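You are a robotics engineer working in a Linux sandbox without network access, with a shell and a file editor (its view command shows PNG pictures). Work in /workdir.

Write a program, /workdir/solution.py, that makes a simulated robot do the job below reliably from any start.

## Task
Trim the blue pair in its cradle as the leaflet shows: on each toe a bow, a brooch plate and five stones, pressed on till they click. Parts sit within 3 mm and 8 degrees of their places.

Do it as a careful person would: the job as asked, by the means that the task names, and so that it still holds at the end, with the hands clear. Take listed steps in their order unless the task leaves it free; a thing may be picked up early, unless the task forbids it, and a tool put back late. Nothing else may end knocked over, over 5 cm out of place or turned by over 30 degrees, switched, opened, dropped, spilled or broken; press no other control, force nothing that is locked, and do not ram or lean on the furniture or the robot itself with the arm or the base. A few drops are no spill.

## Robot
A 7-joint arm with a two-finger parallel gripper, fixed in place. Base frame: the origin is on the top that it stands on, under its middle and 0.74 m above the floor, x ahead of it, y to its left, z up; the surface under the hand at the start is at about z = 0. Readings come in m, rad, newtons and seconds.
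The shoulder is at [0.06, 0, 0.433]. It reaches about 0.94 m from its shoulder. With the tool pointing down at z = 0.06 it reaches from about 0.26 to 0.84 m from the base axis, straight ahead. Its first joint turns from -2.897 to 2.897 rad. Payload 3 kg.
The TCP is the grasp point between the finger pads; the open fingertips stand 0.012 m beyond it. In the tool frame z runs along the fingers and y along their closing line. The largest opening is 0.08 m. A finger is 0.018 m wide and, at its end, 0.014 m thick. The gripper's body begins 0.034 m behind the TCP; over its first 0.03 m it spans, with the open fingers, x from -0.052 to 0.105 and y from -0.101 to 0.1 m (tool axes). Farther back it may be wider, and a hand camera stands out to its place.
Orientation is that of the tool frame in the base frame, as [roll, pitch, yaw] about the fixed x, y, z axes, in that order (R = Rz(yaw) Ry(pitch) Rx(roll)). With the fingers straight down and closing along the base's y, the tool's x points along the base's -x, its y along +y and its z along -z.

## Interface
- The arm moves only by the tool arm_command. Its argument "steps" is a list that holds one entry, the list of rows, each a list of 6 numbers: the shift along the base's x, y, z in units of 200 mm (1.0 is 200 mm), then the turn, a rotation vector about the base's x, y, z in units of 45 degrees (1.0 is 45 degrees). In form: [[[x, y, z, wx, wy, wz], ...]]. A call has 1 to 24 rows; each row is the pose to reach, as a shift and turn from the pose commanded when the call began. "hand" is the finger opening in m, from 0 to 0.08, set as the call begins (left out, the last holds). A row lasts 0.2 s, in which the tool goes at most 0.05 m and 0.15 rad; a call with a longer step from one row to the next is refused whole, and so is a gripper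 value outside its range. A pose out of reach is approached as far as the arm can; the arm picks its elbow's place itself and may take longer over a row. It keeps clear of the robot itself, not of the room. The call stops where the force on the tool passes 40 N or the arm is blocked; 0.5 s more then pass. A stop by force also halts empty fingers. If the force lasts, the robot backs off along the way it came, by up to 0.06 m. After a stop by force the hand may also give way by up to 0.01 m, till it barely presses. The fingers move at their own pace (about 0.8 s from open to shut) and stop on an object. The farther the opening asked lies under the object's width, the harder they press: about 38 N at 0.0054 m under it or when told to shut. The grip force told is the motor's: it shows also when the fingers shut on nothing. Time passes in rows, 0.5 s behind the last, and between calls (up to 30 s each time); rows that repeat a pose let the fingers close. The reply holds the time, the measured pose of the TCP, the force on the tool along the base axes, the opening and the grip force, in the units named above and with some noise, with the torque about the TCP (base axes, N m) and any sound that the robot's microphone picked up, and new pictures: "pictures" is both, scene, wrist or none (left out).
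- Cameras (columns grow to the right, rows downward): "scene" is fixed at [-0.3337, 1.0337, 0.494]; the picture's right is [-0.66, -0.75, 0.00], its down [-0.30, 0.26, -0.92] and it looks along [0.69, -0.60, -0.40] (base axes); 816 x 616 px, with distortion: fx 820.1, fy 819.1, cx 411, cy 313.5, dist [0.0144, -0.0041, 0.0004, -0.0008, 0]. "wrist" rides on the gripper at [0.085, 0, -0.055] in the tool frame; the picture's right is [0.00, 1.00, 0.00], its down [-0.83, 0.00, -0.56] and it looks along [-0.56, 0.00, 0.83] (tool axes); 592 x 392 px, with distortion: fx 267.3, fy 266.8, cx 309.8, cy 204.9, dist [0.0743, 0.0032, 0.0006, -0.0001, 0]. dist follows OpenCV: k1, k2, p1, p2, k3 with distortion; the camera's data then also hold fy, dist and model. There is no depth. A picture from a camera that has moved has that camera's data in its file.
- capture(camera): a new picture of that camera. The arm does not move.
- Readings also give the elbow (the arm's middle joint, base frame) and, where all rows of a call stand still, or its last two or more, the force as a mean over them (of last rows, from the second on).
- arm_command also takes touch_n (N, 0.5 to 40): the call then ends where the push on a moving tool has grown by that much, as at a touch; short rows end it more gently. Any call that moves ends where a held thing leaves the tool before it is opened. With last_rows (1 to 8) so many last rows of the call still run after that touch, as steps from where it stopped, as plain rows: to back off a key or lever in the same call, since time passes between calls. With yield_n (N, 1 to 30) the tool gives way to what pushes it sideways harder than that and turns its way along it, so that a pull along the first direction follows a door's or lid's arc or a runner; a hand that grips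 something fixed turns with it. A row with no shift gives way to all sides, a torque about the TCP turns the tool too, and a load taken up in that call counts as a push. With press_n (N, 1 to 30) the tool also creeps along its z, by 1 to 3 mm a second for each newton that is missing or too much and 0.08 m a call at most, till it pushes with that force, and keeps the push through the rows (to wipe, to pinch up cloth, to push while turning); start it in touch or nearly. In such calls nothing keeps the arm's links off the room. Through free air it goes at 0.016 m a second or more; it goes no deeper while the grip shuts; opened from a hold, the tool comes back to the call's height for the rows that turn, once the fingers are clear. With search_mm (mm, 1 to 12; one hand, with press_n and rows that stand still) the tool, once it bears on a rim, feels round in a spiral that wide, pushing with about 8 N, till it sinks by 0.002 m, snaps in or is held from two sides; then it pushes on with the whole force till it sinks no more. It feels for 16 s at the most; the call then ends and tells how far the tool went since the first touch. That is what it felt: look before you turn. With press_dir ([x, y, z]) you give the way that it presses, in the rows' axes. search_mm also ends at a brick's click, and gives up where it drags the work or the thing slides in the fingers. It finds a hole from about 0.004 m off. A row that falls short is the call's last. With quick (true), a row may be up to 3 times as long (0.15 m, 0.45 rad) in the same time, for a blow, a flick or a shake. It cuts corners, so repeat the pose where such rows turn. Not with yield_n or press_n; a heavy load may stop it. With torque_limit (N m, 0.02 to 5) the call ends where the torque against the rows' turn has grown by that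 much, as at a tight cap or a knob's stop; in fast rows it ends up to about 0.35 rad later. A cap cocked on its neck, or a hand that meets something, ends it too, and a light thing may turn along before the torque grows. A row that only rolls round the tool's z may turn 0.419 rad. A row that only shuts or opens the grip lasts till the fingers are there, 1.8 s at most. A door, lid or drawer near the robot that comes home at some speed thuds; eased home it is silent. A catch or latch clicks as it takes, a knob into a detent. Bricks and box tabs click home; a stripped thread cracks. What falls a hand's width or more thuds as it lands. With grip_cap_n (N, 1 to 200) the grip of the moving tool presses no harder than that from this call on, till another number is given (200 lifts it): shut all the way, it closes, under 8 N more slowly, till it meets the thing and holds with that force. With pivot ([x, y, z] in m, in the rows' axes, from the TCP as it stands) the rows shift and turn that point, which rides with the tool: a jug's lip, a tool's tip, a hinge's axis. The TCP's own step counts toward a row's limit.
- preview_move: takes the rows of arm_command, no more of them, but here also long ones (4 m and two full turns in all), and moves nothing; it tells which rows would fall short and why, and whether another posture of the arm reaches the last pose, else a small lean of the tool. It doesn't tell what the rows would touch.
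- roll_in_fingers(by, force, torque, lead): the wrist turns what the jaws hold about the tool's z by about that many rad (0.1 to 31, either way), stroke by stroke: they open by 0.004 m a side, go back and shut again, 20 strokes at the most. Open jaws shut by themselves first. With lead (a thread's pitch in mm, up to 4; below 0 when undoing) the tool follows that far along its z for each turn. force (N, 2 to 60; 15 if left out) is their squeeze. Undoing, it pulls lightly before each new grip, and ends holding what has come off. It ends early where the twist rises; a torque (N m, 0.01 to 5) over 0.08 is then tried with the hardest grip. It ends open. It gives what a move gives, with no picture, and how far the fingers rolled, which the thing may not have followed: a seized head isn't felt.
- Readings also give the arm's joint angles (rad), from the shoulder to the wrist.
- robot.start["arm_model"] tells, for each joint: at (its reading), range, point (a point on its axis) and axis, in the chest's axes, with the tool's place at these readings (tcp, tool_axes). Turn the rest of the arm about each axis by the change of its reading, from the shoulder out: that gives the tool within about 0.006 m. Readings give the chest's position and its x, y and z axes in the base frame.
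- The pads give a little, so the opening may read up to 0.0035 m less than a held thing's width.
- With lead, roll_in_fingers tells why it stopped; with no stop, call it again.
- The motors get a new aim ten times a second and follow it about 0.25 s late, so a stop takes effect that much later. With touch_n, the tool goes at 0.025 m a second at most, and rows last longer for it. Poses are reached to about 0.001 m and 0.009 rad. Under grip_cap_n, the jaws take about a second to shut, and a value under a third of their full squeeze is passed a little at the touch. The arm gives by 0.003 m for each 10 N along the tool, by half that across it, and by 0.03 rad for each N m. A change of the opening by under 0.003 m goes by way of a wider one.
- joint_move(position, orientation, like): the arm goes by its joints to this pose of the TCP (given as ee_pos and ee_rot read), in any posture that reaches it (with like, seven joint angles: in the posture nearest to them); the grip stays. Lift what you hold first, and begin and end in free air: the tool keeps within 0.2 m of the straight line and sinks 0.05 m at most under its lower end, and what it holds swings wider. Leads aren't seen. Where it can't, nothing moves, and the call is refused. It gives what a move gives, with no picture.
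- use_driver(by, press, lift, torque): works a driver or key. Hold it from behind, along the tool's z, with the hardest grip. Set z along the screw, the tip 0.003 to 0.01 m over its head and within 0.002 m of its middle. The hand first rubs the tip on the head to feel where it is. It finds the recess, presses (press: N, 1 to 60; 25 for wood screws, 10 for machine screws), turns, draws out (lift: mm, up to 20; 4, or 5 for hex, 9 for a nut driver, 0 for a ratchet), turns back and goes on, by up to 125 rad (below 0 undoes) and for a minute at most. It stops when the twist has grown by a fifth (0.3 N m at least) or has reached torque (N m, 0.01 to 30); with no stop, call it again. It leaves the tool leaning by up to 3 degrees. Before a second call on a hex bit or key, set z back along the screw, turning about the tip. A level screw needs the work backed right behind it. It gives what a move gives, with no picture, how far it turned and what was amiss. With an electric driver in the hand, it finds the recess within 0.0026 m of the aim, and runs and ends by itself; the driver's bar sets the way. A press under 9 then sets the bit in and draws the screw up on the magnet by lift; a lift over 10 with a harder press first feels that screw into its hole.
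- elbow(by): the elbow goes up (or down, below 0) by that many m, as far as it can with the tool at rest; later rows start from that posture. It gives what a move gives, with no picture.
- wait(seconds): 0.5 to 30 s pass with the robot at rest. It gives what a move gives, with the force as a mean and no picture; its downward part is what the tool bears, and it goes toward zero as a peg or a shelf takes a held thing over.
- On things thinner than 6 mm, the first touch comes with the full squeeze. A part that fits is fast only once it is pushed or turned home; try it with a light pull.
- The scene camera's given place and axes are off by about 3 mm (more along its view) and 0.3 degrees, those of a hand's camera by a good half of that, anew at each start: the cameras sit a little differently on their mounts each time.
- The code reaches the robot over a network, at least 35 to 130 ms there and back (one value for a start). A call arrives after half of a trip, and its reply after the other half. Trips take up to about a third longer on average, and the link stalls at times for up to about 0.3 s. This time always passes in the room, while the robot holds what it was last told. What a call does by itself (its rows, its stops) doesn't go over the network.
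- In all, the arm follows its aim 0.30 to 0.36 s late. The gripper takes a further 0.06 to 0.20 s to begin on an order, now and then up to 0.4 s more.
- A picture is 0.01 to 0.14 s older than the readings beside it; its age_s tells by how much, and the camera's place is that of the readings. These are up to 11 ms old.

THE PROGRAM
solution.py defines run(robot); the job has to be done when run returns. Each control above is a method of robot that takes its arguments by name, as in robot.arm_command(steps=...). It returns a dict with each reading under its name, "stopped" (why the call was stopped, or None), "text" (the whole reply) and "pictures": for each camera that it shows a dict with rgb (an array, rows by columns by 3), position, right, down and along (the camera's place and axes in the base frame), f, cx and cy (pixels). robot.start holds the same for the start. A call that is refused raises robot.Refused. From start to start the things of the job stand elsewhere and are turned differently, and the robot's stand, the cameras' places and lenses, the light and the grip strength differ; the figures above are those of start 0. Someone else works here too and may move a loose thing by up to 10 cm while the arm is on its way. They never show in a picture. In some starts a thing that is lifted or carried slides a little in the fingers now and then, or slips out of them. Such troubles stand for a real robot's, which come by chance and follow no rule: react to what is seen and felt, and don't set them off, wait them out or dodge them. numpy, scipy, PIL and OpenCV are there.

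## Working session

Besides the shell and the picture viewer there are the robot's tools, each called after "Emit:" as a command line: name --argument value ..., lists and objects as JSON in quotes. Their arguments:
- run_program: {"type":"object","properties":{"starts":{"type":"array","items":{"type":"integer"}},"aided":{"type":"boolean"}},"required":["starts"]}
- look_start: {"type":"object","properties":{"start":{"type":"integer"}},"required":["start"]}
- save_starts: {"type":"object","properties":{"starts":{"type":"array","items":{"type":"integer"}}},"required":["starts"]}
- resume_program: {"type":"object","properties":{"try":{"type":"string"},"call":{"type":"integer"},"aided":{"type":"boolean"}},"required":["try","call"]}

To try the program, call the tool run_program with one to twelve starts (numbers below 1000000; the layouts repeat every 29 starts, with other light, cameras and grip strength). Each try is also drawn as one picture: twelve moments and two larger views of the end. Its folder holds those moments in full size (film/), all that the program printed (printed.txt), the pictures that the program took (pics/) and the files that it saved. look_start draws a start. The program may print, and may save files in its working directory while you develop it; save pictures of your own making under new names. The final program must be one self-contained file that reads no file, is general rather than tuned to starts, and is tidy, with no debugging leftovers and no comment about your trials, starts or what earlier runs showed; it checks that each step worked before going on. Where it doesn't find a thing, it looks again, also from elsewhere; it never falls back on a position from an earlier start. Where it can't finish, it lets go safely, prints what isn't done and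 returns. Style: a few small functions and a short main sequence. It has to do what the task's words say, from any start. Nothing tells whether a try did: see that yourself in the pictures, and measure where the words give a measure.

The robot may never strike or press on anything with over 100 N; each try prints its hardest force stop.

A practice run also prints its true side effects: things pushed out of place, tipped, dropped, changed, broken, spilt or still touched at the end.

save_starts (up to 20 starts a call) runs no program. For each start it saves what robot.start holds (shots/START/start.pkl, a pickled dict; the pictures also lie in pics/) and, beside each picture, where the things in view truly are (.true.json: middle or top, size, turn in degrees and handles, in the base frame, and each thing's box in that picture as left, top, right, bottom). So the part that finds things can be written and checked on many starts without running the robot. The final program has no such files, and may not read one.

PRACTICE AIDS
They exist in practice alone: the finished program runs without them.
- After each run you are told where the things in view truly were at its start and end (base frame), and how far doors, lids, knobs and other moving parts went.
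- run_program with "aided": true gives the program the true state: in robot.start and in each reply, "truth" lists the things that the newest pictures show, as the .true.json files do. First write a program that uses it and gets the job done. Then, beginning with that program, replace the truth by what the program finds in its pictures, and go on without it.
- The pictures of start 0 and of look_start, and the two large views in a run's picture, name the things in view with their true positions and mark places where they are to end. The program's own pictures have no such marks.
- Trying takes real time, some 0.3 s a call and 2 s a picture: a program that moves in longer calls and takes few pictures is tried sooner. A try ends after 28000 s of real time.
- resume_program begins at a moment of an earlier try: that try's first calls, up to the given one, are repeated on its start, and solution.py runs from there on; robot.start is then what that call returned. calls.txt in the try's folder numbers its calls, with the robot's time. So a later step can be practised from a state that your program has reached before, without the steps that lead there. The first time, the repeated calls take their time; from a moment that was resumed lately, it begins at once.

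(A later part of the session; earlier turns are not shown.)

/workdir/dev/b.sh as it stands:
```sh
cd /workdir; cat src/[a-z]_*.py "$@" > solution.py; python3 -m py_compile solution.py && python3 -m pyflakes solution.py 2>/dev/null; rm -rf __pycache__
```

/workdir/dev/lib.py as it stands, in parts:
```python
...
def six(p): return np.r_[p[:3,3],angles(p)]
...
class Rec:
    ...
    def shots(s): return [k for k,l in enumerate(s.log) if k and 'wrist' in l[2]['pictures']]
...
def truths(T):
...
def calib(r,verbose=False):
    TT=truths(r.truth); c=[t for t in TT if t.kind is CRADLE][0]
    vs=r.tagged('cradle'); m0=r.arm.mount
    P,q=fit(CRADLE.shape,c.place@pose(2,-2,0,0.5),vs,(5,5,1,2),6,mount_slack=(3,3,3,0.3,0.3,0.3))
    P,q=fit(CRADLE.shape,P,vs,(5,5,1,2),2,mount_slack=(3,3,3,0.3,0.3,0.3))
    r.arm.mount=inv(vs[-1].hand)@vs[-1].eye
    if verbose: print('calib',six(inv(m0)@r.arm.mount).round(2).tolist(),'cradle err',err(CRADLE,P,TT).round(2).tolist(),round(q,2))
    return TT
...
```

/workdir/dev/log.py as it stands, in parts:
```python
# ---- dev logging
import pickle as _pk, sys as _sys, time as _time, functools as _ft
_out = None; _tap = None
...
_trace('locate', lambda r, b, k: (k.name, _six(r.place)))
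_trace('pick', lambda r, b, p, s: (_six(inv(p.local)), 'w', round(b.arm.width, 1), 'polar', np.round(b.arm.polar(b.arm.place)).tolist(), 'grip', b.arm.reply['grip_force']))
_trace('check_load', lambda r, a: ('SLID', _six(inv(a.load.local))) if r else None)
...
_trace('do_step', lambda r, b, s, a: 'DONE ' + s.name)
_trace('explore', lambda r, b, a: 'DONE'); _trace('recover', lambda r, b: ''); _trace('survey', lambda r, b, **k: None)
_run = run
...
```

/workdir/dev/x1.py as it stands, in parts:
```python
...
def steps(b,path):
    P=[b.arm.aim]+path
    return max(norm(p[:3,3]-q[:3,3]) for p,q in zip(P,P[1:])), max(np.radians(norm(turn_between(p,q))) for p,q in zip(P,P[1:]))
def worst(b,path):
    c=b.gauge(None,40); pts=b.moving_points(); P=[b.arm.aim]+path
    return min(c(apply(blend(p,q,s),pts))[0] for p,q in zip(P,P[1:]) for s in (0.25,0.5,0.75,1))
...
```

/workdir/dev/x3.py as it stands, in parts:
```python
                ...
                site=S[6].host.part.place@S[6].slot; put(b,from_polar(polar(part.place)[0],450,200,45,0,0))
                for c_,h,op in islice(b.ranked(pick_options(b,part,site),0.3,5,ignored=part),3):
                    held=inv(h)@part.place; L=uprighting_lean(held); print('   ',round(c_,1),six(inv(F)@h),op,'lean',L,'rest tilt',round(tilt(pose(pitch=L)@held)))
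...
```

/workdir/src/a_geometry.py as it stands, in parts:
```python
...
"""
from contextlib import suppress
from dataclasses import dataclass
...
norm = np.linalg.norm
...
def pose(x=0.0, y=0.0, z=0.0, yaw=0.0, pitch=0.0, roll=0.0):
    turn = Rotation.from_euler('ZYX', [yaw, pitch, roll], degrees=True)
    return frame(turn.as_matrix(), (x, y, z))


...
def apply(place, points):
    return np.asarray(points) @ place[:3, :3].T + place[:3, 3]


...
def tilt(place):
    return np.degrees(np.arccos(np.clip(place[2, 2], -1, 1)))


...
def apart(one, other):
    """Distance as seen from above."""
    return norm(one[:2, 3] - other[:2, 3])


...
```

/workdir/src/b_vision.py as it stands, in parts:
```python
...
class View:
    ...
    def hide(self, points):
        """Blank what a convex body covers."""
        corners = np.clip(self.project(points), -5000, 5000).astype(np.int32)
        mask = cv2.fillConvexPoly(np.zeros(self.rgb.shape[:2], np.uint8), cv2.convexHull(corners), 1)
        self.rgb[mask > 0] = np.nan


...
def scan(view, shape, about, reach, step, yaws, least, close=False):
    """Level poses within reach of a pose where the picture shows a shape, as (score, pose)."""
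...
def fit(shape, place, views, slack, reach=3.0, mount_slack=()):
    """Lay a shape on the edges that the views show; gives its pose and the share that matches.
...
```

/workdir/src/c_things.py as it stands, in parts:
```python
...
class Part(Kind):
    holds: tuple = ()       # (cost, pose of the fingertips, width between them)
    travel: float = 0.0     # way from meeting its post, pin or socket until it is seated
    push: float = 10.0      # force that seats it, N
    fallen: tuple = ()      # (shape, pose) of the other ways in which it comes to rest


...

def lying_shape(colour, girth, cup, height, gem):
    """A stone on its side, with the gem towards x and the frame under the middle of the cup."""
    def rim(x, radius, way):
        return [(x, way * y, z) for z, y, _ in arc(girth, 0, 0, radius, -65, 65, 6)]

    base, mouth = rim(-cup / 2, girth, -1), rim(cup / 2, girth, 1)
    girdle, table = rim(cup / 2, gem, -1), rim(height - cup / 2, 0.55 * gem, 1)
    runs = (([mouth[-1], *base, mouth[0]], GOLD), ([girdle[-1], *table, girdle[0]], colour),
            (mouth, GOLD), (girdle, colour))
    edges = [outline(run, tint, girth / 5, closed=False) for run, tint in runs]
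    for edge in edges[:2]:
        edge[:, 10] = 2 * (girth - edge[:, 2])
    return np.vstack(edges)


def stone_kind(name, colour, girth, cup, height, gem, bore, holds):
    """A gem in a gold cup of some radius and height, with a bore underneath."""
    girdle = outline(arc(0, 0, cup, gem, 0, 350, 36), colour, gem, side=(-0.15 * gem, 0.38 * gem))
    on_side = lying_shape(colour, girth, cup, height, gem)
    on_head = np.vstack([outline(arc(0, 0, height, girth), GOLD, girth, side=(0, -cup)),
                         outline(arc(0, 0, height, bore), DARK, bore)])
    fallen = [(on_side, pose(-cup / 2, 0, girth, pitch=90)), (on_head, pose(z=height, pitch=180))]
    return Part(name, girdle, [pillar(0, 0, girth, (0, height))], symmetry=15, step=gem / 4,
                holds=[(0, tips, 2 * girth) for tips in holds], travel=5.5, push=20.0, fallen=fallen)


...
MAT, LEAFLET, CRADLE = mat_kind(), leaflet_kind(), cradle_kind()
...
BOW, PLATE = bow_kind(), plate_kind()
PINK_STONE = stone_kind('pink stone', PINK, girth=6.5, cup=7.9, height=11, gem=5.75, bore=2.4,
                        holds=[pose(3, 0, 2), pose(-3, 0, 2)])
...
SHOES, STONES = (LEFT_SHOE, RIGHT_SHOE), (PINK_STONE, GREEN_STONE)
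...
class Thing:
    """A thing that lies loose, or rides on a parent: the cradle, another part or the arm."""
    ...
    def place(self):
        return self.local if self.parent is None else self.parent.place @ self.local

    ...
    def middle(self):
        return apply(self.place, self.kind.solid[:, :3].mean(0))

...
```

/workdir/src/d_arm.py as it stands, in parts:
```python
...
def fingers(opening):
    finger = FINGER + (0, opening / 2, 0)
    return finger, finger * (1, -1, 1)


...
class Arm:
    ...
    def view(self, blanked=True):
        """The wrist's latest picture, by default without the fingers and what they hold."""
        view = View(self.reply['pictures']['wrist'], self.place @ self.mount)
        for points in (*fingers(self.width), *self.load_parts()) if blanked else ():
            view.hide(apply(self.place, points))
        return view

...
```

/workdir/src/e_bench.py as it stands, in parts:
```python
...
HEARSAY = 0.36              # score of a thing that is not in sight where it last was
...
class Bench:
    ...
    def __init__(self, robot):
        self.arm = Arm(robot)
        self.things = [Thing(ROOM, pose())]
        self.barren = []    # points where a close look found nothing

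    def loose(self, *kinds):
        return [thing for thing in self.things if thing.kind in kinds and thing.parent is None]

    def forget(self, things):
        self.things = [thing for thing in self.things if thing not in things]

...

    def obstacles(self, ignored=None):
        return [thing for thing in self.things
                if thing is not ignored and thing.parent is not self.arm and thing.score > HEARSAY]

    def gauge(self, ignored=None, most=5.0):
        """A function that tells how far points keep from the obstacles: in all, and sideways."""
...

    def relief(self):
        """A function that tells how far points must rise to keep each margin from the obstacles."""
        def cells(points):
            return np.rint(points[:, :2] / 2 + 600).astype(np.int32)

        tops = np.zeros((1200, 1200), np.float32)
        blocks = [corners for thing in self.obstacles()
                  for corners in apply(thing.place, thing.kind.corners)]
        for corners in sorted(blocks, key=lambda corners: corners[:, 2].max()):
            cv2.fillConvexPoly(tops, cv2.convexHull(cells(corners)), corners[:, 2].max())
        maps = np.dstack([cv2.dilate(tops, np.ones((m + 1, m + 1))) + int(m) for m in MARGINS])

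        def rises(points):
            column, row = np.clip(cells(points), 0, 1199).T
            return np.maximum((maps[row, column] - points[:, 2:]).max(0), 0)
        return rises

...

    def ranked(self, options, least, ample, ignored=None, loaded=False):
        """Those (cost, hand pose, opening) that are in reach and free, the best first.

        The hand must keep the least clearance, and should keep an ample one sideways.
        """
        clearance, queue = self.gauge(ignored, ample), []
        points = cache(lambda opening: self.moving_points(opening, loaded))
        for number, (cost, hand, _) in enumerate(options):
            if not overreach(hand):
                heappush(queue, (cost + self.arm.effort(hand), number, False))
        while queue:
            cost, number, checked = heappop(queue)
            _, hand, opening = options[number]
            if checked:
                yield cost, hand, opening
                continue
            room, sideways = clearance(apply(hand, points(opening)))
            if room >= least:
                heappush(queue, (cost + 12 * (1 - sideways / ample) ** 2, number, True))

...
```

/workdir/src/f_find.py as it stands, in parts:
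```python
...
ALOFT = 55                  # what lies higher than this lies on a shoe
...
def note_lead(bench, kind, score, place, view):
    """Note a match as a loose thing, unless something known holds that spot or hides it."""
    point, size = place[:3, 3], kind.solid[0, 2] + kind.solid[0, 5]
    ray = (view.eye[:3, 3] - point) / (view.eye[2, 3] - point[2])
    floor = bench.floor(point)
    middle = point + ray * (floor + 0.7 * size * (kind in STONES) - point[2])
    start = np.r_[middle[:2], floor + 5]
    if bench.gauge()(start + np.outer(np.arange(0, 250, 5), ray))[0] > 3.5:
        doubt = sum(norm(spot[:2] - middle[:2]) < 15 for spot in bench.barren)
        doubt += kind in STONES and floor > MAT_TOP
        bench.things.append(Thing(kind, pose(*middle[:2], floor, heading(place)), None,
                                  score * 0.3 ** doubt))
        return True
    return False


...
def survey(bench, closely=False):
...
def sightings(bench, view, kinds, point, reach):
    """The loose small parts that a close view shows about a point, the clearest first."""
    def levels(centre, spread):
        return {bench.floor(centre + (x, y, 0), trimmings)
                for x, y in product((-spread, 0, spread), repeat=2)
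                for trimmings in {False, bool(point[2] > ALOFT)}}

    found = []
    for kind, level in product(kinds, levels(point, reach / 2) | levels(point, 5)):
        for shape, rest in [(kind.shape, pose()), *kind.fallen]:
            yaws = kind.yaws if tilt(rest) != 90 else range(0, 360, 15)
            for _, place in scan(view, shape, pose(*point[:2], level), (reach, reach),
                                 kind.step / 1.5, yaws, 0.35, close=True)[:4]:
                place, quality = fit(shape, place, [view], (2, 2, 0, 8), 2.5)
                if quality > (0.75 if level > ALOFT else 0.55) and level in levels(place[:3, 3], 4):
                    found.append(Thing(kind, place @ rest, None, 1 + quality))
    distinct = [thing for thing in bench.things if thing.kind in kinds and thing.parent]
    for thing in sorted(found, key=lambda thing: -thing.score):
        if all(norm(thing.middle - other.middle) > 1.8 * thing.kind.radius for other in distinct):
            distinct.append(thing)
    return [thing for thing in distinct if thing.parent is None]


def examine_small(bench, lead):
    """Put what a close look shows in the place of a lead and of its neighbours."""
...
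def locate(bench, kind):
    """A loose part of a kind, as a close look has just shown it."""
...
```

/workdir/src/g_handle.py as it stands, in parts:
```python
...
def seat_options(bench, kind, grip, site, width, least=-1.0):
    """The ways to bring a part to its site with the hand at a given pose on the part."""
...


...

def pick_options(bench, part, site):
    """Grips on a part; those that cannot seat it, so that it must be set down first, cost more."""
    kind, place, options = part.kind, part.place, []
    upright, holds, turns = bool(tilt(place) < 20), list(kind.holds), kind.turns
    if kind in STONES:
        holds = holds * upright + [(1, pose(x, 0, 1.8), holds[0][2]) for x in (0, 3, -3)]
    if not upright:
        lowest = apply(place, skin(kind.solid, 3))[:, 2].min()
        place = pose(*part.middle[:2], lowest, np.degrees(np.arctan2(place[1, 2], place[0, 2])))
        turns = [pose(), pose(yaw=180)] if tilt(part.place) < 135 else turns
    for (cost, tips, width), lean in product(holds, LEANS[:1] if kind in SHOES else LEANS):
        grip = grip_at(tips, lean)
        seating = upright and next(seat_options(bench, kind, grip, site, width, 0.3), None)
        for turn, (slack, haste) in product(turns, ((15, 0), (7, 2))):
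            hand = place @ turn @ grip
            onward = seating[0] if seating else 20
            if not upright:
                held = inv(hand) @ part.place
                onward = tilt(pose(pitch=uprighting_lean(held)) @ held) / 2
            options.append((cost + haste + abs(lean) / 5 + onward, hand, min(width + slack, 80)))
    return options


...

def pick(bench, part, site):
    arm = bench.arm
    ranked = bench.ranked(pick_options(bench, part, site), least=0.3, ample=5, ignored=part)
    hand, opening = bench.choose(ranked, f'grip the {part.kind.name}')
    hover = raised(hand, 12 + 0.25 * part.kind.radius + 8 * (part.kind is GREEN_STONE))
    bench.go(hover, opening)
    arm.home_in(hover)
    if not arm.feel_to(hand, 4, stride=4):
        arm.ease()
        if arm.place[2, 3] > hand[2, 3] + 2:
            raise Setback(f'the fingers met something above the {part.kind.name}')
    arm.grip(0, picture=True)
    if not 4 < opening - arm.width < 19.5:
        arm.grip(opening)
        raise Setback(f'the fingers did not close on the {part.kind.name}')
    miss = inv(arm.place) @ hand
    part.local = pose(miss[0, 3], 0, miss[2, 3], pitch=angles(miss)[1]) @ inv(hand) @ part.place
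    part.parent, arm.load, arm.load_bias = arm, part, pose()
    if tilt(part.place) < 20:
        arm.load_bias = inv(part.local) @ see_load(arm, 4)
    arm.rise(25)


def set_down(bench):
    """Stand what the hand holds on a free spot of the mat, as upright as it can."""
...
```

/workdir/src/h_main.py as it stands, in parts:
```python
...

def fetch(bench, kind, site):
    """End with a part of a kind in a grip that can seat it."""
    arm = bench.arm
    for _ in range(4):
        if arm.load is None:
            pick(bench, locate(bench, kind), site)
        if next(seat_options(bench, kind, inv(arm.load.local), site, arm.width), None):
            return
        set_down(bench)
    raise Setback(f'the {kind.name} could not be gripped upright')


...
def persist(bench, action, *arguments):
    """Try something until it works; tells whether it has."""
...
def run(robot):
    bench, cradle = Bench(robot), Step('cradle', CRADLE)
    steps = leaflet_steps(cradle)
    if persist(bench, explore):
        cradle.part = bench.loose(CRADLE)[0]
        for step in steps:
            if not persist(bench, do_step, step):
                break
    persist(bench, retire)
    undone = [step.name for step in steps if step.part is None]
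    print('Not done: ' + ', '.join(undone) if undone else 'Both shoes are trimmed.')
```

View /workdir/v/a.png

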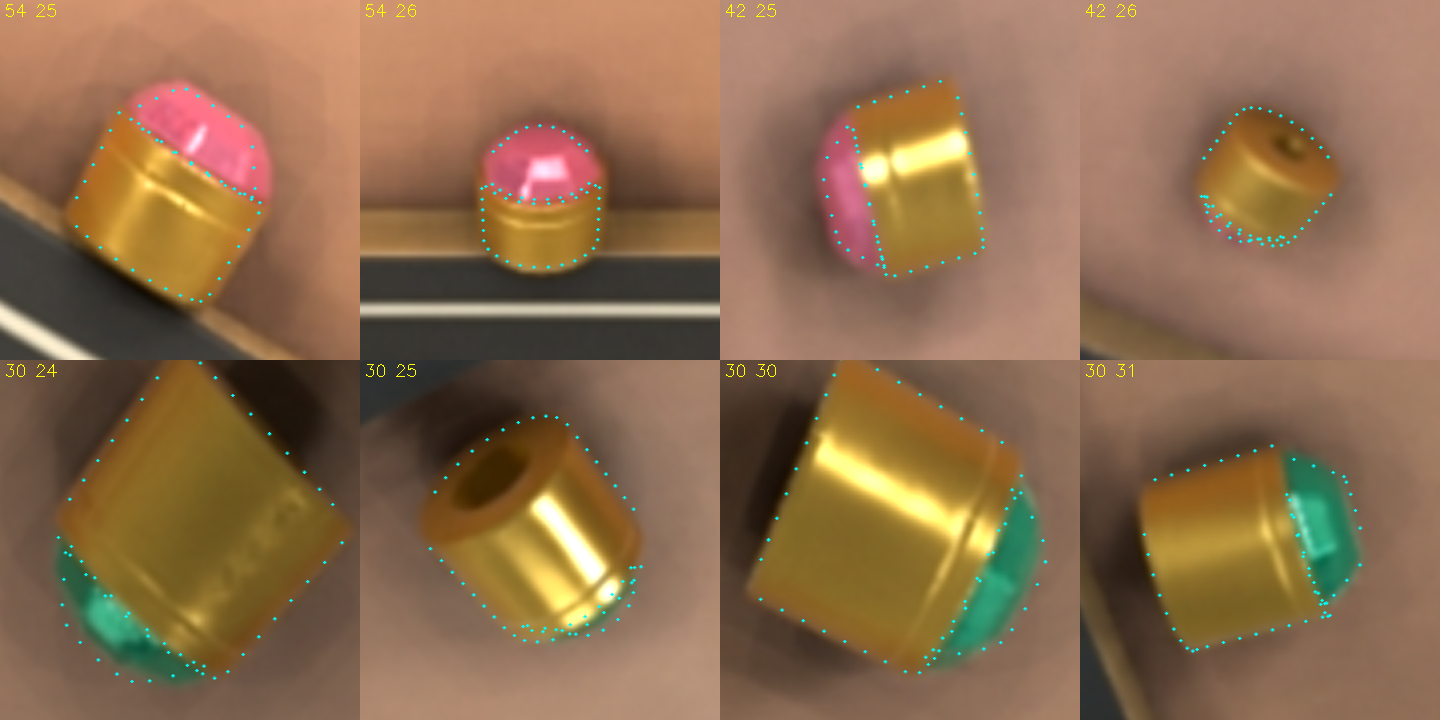

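```bash
cd /workdir && sed -i 's/arc(girth, 0, 0, radius, -65, 65, 6)/arc(girth, 0, 0, radius, -74, 74, 6)/; s/rim(height - cup \/ 2, 0.55 \* gem, 1)/rim(cup \/ 2 + 0.53 * gem, 0.55 * gem, 1)/; s/def lying_shape(colour, girth, cup, height, gem)/def lying_shape(colour, girth, cup, gem)/; s/lying_shape(colour, girth, cup, height, gem)$/lying_shape(colour, girth, cup, gem)/' src/c_things.py && python3 dev/x4.py | grep -E "stone 1 0.[6-9]" 
cat > dev/x5.py <<'E'
import sys; sys.path.insert(0,'/workdir/dev')
from x1 import *
rows=[]
for run in sys.argv[1:]:
    r=Rec(run)
    for k in r.shots():
        fits=[x for x in r.log[k][1].get('fits',[]) if x[0]=='sightings']
        if not fits: continue
        v=r.view(k); v.eye=fits[-1][5]; T=r.log[k][2]['truth']; TT=truths(T)
        x=max(fits,key=lambda x:x[4]); c=x[3][:3,3]
        kinds=[BOW] if len(x[1])==len(BOW.shape) else [PLATE] if len(x[1])==len(PLATE.shape) else STONES
        for pts in fingers(r.arm.width): v.hide(apply(v.hand,pts))
        for kind in kinds:
            for j,(shape,rest) in enumerate([(kind.shape,pose()),*kind.fallen]):
                for sc,P in scan(v,shape,pose(*c),(40,40),kind.step/1.5,kind.yaws if j!=1 else range(0,360,15),0.35,True)[:4]:
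                    P,q=fit(shape,P,[v],(2,2,0,8),2.5)
                    d=min([norm(t.place[:3,3]-P[:3,3]) for t in TT if t.kind is kind]+[99])
                    rows.append((kind.name,j,round(float(sc),2),round(q,2),round(d,1),run[-2:],k))
for name in ('bow','brooch plate','pink stone','centre stone'):
    good=[x for x in rows if x[0]==name and x[1]==0 and x[4]<2.5]; bad=[x for x in rows if x[0]==name and x not in good]
    print(name,len(good),'worst true',[x[2:] for x in sorted(good,key=lambda x:x[2]+x[3])[:5]]); print('   best false',[x[1:] for x in sorted(bad,key=lambda x:-x[2]-x[3])[:6]])
E
(python3 dev/x5.py 017_start29 017_start30 > /tmp/a.txt 2>&1 & python3 dev/x5.py 017_start33 > /tmp/b.txt 2>&1; wait); cat /tmp/a.txt /tmp/b.txt | sed 's/np.float64//g'
```

```text
     pink stone 1 0.94 0.84 [ 0.3 -0.2  0.5] -179 0.14
     pink stone 1 0.92 0.73 [ 0.2 -0.2  0.5] -179 0.08
     pink stone 1 0.94 0.79 [ 0.4  0.4 -0.5] 0 0.09
     pink stone 1 0.69 0.73 [ 0.9  0.1 -0.5] -2 0.11
     centre stone 1 0.91 0.63 [-0.3 -0.5  0. ] -177 0.12
     centre stone 1 0.67 0.54 [-0.7 -0.3  0. ] -174 0.09
     centre stone 1 0.89 0.7 [-0.6 -0.4  0. ] -176 0.13
     centre stone 1 0.96 0.79 [-0.1  0.2  0. ] -177 0.1
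bow 10 worst true [(0.98, (0.86), (0.3), '30', 116), (1.0, (0.89), (0.3), '30', 212), (0.99, (0.92), (0.3), '30', 188), (1.0, (0.92), (0.2), '30', 200), (0.98, (0.95), (0.9), '29', 216)]
   best false [(0, 0.48, (0.29), (32.1), '29', 216), (0, 0.49, (0.25), (40.8), '29', 216), (0, 0.52, (0.22), (27.6), '30', 142), (0, 0.56, (0.17), (31.8), '29', 79), (0, 0.47, (0.25), (31.5), '30', 116), (0, 0.46, (0.23), (36.9), '30', 142)]
brooch plate 2 worst true [(0.92, (0.89), (0.7), '29', 235), (0.98, (0.85), (1.2), '29', 253)]
   best false []
pink stone 18 worst true [(1.0, (1.0), (1.0), '29', 276), (1.0, (1.0), (1.0), '29', 276), (1.0, (1.0), (1.2), '29', 315), (1.0, (1.0), (1.2), '29', 315), (1.0, (1.0), (0.4), '29', 340)]
   best false [(1, 0.59, (0.37), (7.5), '29', 315), (1, 0.6, (0.33), (7.6), '29', 408), (1, 0.49, (0.37), (8.1), '29', 440), (1, 0.5, (0.33), (8.2), '29', 386), (1, 0.57, (0.24), (7.0), '29', 363), (1, 0.47, (0.32), (7.1), '29', 440)]
centre stone 2 worst true [(1.0, (1.0), (0.7), '29', 507), (1.0, (1.0), (0.8), '29', 507)]
   best false [(0, 1.0, (1.0), 99, '29', 484), (0, 1.0, (1.0), 99, '29', 484), (1, 0.49, (0.37), (1.2), '29', 507), (1, 0.45, (0.25), 99, '29', 484), (1, 0.45, (0.18), (13.0), '29', 507), (2, 0.37, (0.25), 99, '29', 484)]
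bow 2 worst true [(0.98, (0.97), (0.5), '33', 92), (0.97, (0.98), (0.6), '33', 130)]
   best false [(0, 0.47, (0.25), (30.9), '33', 130), (0, 0.44, (0.22), (35.8), '33', 92), (0, 0.47, (0.16), (29.5), '33', 130), (0, 0.39, (0.16), (30.6), '33', 130)]
brooch plate 2 worst true [(0.92, (0.89), (0.5), '33', 153), (0.93, (0.88), (0.5), '33', 188)]
   best false []
pink stone 16 worst true [(0.99, (1.0), (0.9), '33', 325), (1.0, (1.0), (0.6), '33', 210), (1.0, (1.0), (0.6), '33', 210), (1.0, (1.0), (0.7), '33', 210), (1.0, (1.0), (0.7), '33', 210)]
   best false [(1, 0.72, (0.57), (72.5), '33', 440), (1, 0.71, (0.51), (72.6), '33', 422), (1, 0.72, (0.49), (74.8), '33', 440), (1, 0.65, (0.51), (86.3), '33', 419), (1, 0.7, (0.46), (75.5), '33', 422), (1, 0.67, (0.48), (68.7), '33', 440)]
centre stone 1 worst true [(1.0, (1.0), (0.3), '33', 525)]
   best false [(0, 1.0, (1.0), 99, '33', 501), (2, 0.75, (0.52), 99, '33', 422), (2, 0.73, (0.52), 99, '33', 440), (0, 0.72, (0.36), 99, '33', 452), (0, 0.75, (0.28), 99, '33', 437), (2, 0.56, (0.46), 99, '33', 419)]
```

```bash
cd /workdir && grep -h take_stock runs/017_start{29,33,35,36}/out.txt | grep -v "fit " | cut -c1-900 | sed -n '2p;4p;6p;9p'; python3 - <<'E'
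import re
p='src/e_bench.py'; s=open(p).read()
s=s.replace('''    def obstacles(self, ignored=None):
        return [thing for thing in self.things
                if thing is not ignored and thing.parent is not self.arm and thing.score > HEARSAY]

    def gauge(self, ignored=None, most=5.0):''','''    @contextmanager
    def expecting(self, things):
        """Reckon for a while with things that are not there yet."""
        self.things += things
        try:
            yield
        finally:
            self.forget(things)

    def obstacles(self, ignored=()):
        return [thing for thing in self.things
                if thing not in ignored and thing.parent is not self.arm and thing.score > HEARSAY]

    def gauge(self, ignored=(), most=5.0):''')
s=s.replace("def ranked(self, options, least, ample, ignored=None, loaded=False):","def ranked(self, options, least, ample, ignored=(), loaded=False):")
s=s.replace('''    def relief(self):''','''    def sight_room(self, point, view, ignored=()):
        """How far the line from a point towards a camera keeps from the obstacles."""
        ray = view.eye[:3, 3] - point
        return self.gauge(ignored)(point + np.outer(np.arange(0, 250, 4), ray / norm(ray)))[0]

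    def relief(self):''')
s=s.replace("self.barren = []    # points where a close look found nothing","self.barren = []    # points that have yielded nothing, or nothing more")
open(p,'w').write(s)
p='src/a_geometry.py'; s=open(p).read()
s=s.replace("from contextlib import suppress","from contextlib import contextmanager, suppress"); open(p,'w').write(s)
p='src/f_find.py'; s=open(p).read()
s=s.replace('''    start = np.r_[middle[:2], floor + 5]
    if bench.gauge()(start + np.outer(np.arange(0, 250, 5), ray))[0] > 3.5:
''','''    if bench.sight_room(np.r_[middle[:2], floor + 5], view) > 3.5:
''')
s=s.replace('''                                  score * 0.3 ** doubt))
        return True
    return False
''','''                                  score * 0.3 ** doubt))
''')
old=s[s.index("            for _, place in scan(view, shape, pose(*point[:2], level)"):s.index("    return [thing for thing in distinct")]
new='''            for score, place in scan(view, shape, pose(*point[:2], level), (reach, reach),
                                     kind.step / 1.5, yaws, 0.5, close=True)[:4]:
                place, quality = fit(shape, place, [view], (2, 2, 0, 8), 2.5)
                if (score + quality > (1.55 if level > ALOFT else 1.25)
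                        and level in levels(place[:3, 3], 4)):
                    found.append(Thing(kind, place @ rest, None, score + quality))
    distinct = [thing for thing in bench.things if thing.kind in kinds and thing.parent]
    for thing in sorted(found, key=lambda thing: -thing.score):
        if (bench.sight_room(thing.middle + (0, 0, 5), view, bench.loose(*kinds)) > -3 and
                all(norm(thing.middle - seen.middle) > 1.8 * thing.kind.radius for seen in distinct)):
            distinct.append(thing)
'''
s=s.replace(old,new); open(p,'w').write(s)
p='src/g_handle.py'; s=open(p).read()
s=s.replace('''def pick_options(bench, part, site):
    """Grips on a part; those that cannot seat it, so that it must be set down first, cost more."""''','''def pick_options(bench, part, site=None):
    """Grips on a part; those that cannot seat it at the site without a new grip cost more."""''')
s=s.replace('''        seating = upright and next(seat_options(bench, kind, grip, site, width, 0.3), None)
''','''        onward = 0
        if upright and site is not None:
            onward = next(seat_options(bench, kind, grip, site, width, 0.3), [20])[0]
''').replace('''            onward = seating[0] if seating else 20
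''','')
s=s.replace("def pick(bench, part, site):","def pick(bench, part, site=None):").replace("ample=5, ignored=part)","ample=5, ignored=[part])")
open(p,'w').write(s)
p='src/h_main.py'; s=open(p).read()
s=s.replace('''def fetch(bench, kind, site):''','''def hemmed_in(bench, stone, shoes):
    """Whether shoes in the cradle would leave the hand a much worse way to a stone, or none."""
    def best_cost():
        return next(bench.ranked(options, least=0.3, ample=8, ignored=[stone]), [np.inf])[0]

    options = pick_options(bench, stone)
    cost = best_cost()
    with bench.expecting(shoes):
        return best_cost() > cost + 6


def make_room(bench, shoes, attempt):
    """Before the shoes go in, move the stones that these would hem in."""
    with bench.expecting(shoes):
        if bench.arm.load:
            set_down(bench)
    if attempt:
        survey(bench)
    for lead in bench.loose(*STONES):
        if (lead in bench.things and lead.score > 0.25 and apart(lead.place, shoes[0].parent.place) < 270
                and hemmed_in(bench, lead, shoes)):
            for stone in examine_small(bench, lead)[:1]:
                pick(bench, stone)
                with bench.expecting(shoes):
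                    set_down(bench)


def fetch(bench, kind, site):''')
s=s.replace('''            pick(bench, locate(bench, kind), site)
''','''            part = locate(bench, kind)
            bench.barren += [part.middle] * (kind in STONES)
            pick(bench, part, site)
''')
s=s.replace('''        cradle.part = bench.loose(CRADLE)[0]
''','''        cradle.part = bench.loose(CRADLE)[0]
        persist(bench, make_room, [Thing(step.kind, step.slot, cradle.part) for step in steps[:2]])
''')
open(p,'w').write(s)
E
sed -i 's/ignored=part/ignored=[part]/g; s/b.gauge(None,40)/b.gauge((),40)/' dev/x[123].py; sed -i "s/lambda r, b, p, s: (_six(inv(p.local))/lambda r, b, p, s=None: (_six(inv(p.local))/" dev/log.py; sed -i "s/^_trace('explore'/_trace('hemmed_in', lambda r, b, s, h: _six(s.place) if r else None); _trace('explore'/" dev/log.py; python3 dev/x3.py
```

```text
[22 64] take_stock mat [344, 317, 0] 0 s1.00; leafl [544, 540, 0] 0 s1.00; cradl [375, 320, 9] 0 s1.00; left  [468, -85, 9] 172 s0.95; right [411, 143, 9] -12 s0.87; rack [337, 680, 9] 179 s0.58; bow [295, 681, 21] 5 s0.98; bow [229, 681, 21] 176 s0.96; brooc [444, 681, 21] 89 s0.76; brooc [370, 681, 21] 5 s0.75; centr [460, 568, 9] -0 s1.63; centr [96, 635, 0] -0 s1.61; pink  [200, 764, 9] -0 s1.64; pink  [229, 754, 9] -0 s1.60; pink  [185, 569, 9] -0 s1.52; pink  [241, 515, 9] -0 s1.51; pink  [171, 701, 9] -0 s1.46; pink  [334, 465, 9] -0 s1.41; pink  [435, 616, 9] -0 s1.38; pink  [458, 476, 9] -0 s1.31; pink  [205, 754, 9] -0 s0.52; pink  [173, 691, 9] -0 s0.44; pink  [233, 744, 9] -0 s0.41; pink  [438, -37, 9] -0 s0.38 (20s)
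[128 296] take_stock mat [344, 317, 0] 0 s1.00; leafl [544, 539, 0] 0 s1.00; cradl [374, 320, 9] 0 s1.00; rack [337, 680, 9] 179 s0.64; bow [485, 140, 9] 176 s0.98; bow [295, 678, 21] 5 s0.98; brooc [447, 681, 21] 89 s0.79; brooc [369, 681, 21] 5 s0.75; centr [460, 567, 9] -0 s1.65; centr [97, 635, 0] -0 s1.54; centr [170, -198, 0] -0 s0.39; pink  [200, 763, 9] -0 s1.61; pink  [228, 755, 9] -0 s1.55; pink  [168, 701, 9] -0 s1.44; pink  [185, 569, 9] -0 s1.44; pink  [241, 515, 9] -0 s1.40; pink  [333, 465, 9] -0 s1.37; pink  [437, 616, 9] -0 s1.35; pink  [458, 475, 9] -0 s1.27; pink  [174, 693, 9] -0 s0.51; pink  [230, 743, 9] -0 s0.46; pink  [200, 751, 9] -0 s0.46 (24s)
[194 470] take_stock mat [344, 316, 0] 0 s1.00; leafl [543, 539, 0] 0 s1.00; cradl [374, 320, 9] 0 s1.00; rack [336, 679, 9] 179 s0.65; bow [294, 677, 21] 5 s0.98; bow [485, 140, 9] 5 s0.98; brooc [447, 683, 21] 84 s0.76; brooc [369, 680, 21] 5 s0.74; centr [459, 566, 9] -0 s1.66; centr [97, 636, 0] -0 s1.51; pink  [200, 762, 9] -0 s1.60; pink  [228, 755, 9] -0 s1.54; pink  [184, 570, 9] -0 s1.50; pink  [241, 514, 9] -0 s1.50; pink  [168, 702, 9] -0 s1.41; pink  [435, 615, 9] -0 s1.39; pink  [331, 464, 9] -0 s1.35; pink  [457, 475, 9] -0 s1.29; pink  [202, 752, 9] -0 s0.49; pink  [172, 690, 9] -0 s0.48; pink  [228, 742, 9] -0 s0.48 (18s)
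[9 9] take_stock mat [210, -344, 0] -90 s1.00; leafl [434, -545, 0] -90 s1.00; cradl [198, -371, 9] 7 s1.00; right [-3, -311, 9] -90 s0.91; left  [-117, -311, 9] -92 s0.85; rack [576, -339, 9] -90 s0.62; bow [577, -297, 21] 85 s0.98; bow [574, -228, 21] -86 s0.97; brooc [577, -446, 21] -1 s0.76; brooc [574, -371, 21] -1 s0.74; centr [645, -263, 9] -0 s1.49; centr [488, -259, 9] -0 s1.41; pink  [662, -483, 9] -0 s1.51; pink  [504, -216, 9] -0 s1.46; pink  [162, -204, 9] -0 s1.43; pink  [396, -336, 9] -0 s1.40; pink  [424, -334, 9] -0 s1.38; pink  [364, -465, 9] -0 s1.33; pink  [640, -519, 9] -0 s1.31; pink  [523, -172, 9] -0 s1.18; pink  [630, -513, 9] -0 s0.39; pink  [652, -475, 9] -0 s0.38 (27s)
010_start54 [148. 428.   6.] 26 [('pink stone', array([145.7, 427.8,   0. ,   0. ,   0. ,   0. ]))]
    2.0 [ 142.7  427.8   14.3 -180.     0.     0. ] 28.0 lean 0 rest tilt 0
    2.2 [ 142.4  427.8   15.4 -180.    -8.     0. ] 28.0 lean -8 rest tilt 0
    3.0 [ 142.7  427.8   14.1 -180.     0.     0. ] 28.0 lean 0 rest tilt 0
010_start42 [126. 438.   7.] 26 [('pink stone', array([121.4, 438.3,   6.5,  -1. ,  90. ,   0. ]))]
    17.3 [123.4 438.3  16.7 179.  -22.    0. ] 28.0 lean 45 rest tilt 23
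    17.3 [126.4 438.2  16.7 179.  -22.    0. ] 28.0 lean 45 rest tilt 23
    17.3 [129.4 438.2  16.7 179.  -22.    0. ] 28.0 lean 45 rest tilt 23
010_start30 [135. 415.   9.] 25 []/workdir/dev/x3.py:14: UserWarning: Gimbal lock detected. Setting third angle to zero since it is not possible to uniquely determine all angles.
  print(run,c,best,[(x.kind.name,six(inv(F)@x.place)) for x in f]); ims.append(crop(v,[],c,60,3))
/workdir/dev/x3.py:16: UserWarning: Gimbal lock detected. Setting third angle to zero since it is not possible to uniquely determine all angles.
  site=S[6].host.part.place@S[6].slot; put(b,from_polar(polar(part.place)[0],450,200,45,0,0))
```

```bash
cd /workdir && python3 - <<'E'
p='src/h_main.py'; s=open(p).read()
s=s.replace('''        return next(bench.ranked(options, least=0.3, ample=8, ignored=[stone]), [np.inf])[0]
''','''        return next(bench.ranked(options, 0.3, 8, ignored=bench.loose(*STONES)), [np.inf])[0]
''')
open(p,'w').write(s)
p='src/f_find.py'; s=open(p).read()
s=s.replace("sorted(found, key=lambda thing: -thing.score):","sorted(found, key=lambda thing: -thing.score - tilt(thing.place) % 180 / 200):")
open(p,'w').write(s)
E
cat > /tmp/p.py <<'E'
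import sys; sys.path.insert(0,'/workdir/dev')
from x1 import *
r=Rec('010_start54'); TT=calib(r); v=r.view(26); c=np.array([148,428,6.])
shape=PINK_STONE.fallen[0][0]
for dx in (0,0.3,0.6):
  for sc,P in scan(v,shape,pose(148+dx,428+dx,0),(40,40),PINK_STONE.step/1.5,range(0,360,15),0.5,True)[:4]:
    Q,q=fit(shape,P,[v],(2,2,0,8),2.5); print(sc,q,six(P),six(Q))
E
python3 /tmp/p.py; python3 dev/x3.py 2>&1 | grep -v -e Warn -e "^  [ps]"
```

```text
0.9185982961503286 0.7301587301587301 [150.9 428.    0.  180.    0.    0. ] [ 149.8  427.8    0.  -179.4    0.     0. ]
0.9076601058717758 0.746031746031746 [150.2 428.3   0.  180.    0.    0. ] [ 149.8  427.8    0.  -179.7    0.     0. ]
0.9381066579667349 0.746031746031746 [150.5 427.6   0.  180.    0.    0. ] [ 149.8  427.8    0.  -179.5    0.     0. ]
010_start54 [148. 428.   6.] 26 [('pink stone', array([145.7, 427.8,   0. ,   0. ,   0. ,   0. ]))]
    2.0 [ 142.7  427.8   14.3 -180.     0.     0. ] 28.0 lean 0 rest tilt 0
    2.2 [ 142.4  427.8   15.4 -180.    -8.     0. ] 28.0 lean -8 rest tilt 0
    3.0 [ 142.7  427.8   14.1 -180.     0.     0. ] 28.0 lean 0 rest tilt 0
010_start42 [126. 438.   7.] 26 [('pink stone', array([121.4, 438.3,   6.5,  -1. ,  90. ,   0. ]))]
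    17.3 [123.4 438.3  16.7 179.  -22.    0. ] 28.0 lean 45 rest tilt 23
    17.3 [126.4 438.2  16.7 179.  -22.    0. ] 28.0 lean 45 rest tilt 23
    17.3 [129.4 438.2  16.7 179.  -22.    0. ] 28.0 lean 45 rest tilt 23
010_start30 [135. 415.   9.] 25 []
```

```bash
cd /workdir && python3 - <<'E'
p='src/f_find.py'; s=open(p).read()
s=s.replace(" - tilt(thing.place) % 180 / 200","")
s=s.replace('''        for shape, rest in [(kind.shape, pose()), *kind.fallen]:
            yaws = kind.yaws if tilt(rest) != 90 else range(0, 360, 15)
''','''        for shape, yaws, rest in [(kind.shape, kind.yaws, pose()), *kind.fallen]:
''')
open(p,'w').write(s)
p='src/c_things.py'; s=open(p).read()
s=s.replace('''    fallen = [(on_side, pose(-cup / 2, 0, girth, pitch=90)), (on_head, pose(z=height, pitch=180))]
''','''    fallen = [(on_side, range(0, 360, 15), pose(-cup / 2, 0, girth, pitch=90)),
              (on_head, [0], pose(z=height, pitch=180))]
''').replace("# (shape, pose) of the other ways","# (shape, yaws, pose) of the other ways")
open(p,'w').write(s)
p='dev/log.py'; s=open(p).read()
s=s.replace("import pickle as _pk,","import warnings as _w; _w.simplefilter('ignore')\nimport pickle as _pk,")
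open(p,'w').write(s)
E
python3 -W ignore dev/x3.py 2>&1; grep -n "angles(" src/*.py
```

```text
010_start54 [148. 428.   6.] 26 [('pink stone', array([ 153.7,  427.8,    6.5, -179.4,   90. ,    0. ]))]
    23.7 [ 142.9  427.7   17.  -179.4   45.     0. ] 28.0 lean -22 rest tilt 23
    25.6 [ 142.9  427.7   17.  -179.4   45.     0. ] 20.0 lean -22 rest tilt 23
    34.3 [145.2 427.7  14.2   0.6   0.    0. ] 28.0 lean 45 rest tilt 45
010_start42 [126. 438.   7.] 26 [('pink stone', array([121.4, 438.3,   6.5,  -2.2,  90. ,   0. ]))]
    17.3 [123.4 438.3  16.7 177.8 -22.    0. ] 28.0 lean 45 rest tilt 23
    17.3 [126.4 438.1  16.7 177.8 -22.    0. ] 28.0 lean 45 rest tilt 23
    17.3 [129.4 438.   16.7 177.8 -22.    0. ] 28.0 lean 45 rest tilt 23
010_start30 [135. 415.   9.] 25 []
src/a_geometry.py:46:def angles(place):
src/d_arm.py:48:    azimuth, (yaw, pitch, roll) = np.degrees(np.arctan2(y, x)), angles(hand)
src/f_find.py:54:    if np.abs(place - cradle.place).max() > 6 or abs(angles(inv(place) @ cradle.place)[0]) > 2:
src/g_handle.py:100:    part.local = pose(miss[0, 3], 0, miss[2, 3], pitch=angles(miss)[1]) @ inv(hand) @ part.place
```

```bash
cd /workdir && sed -i 's/(1.55 if level > ALOFT else 1.25)/(1.55 if level > ALOFT else 1.15)/' src/f_find.py && sh dev/b.sh dev/log.py
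```

```text
(no output)
```

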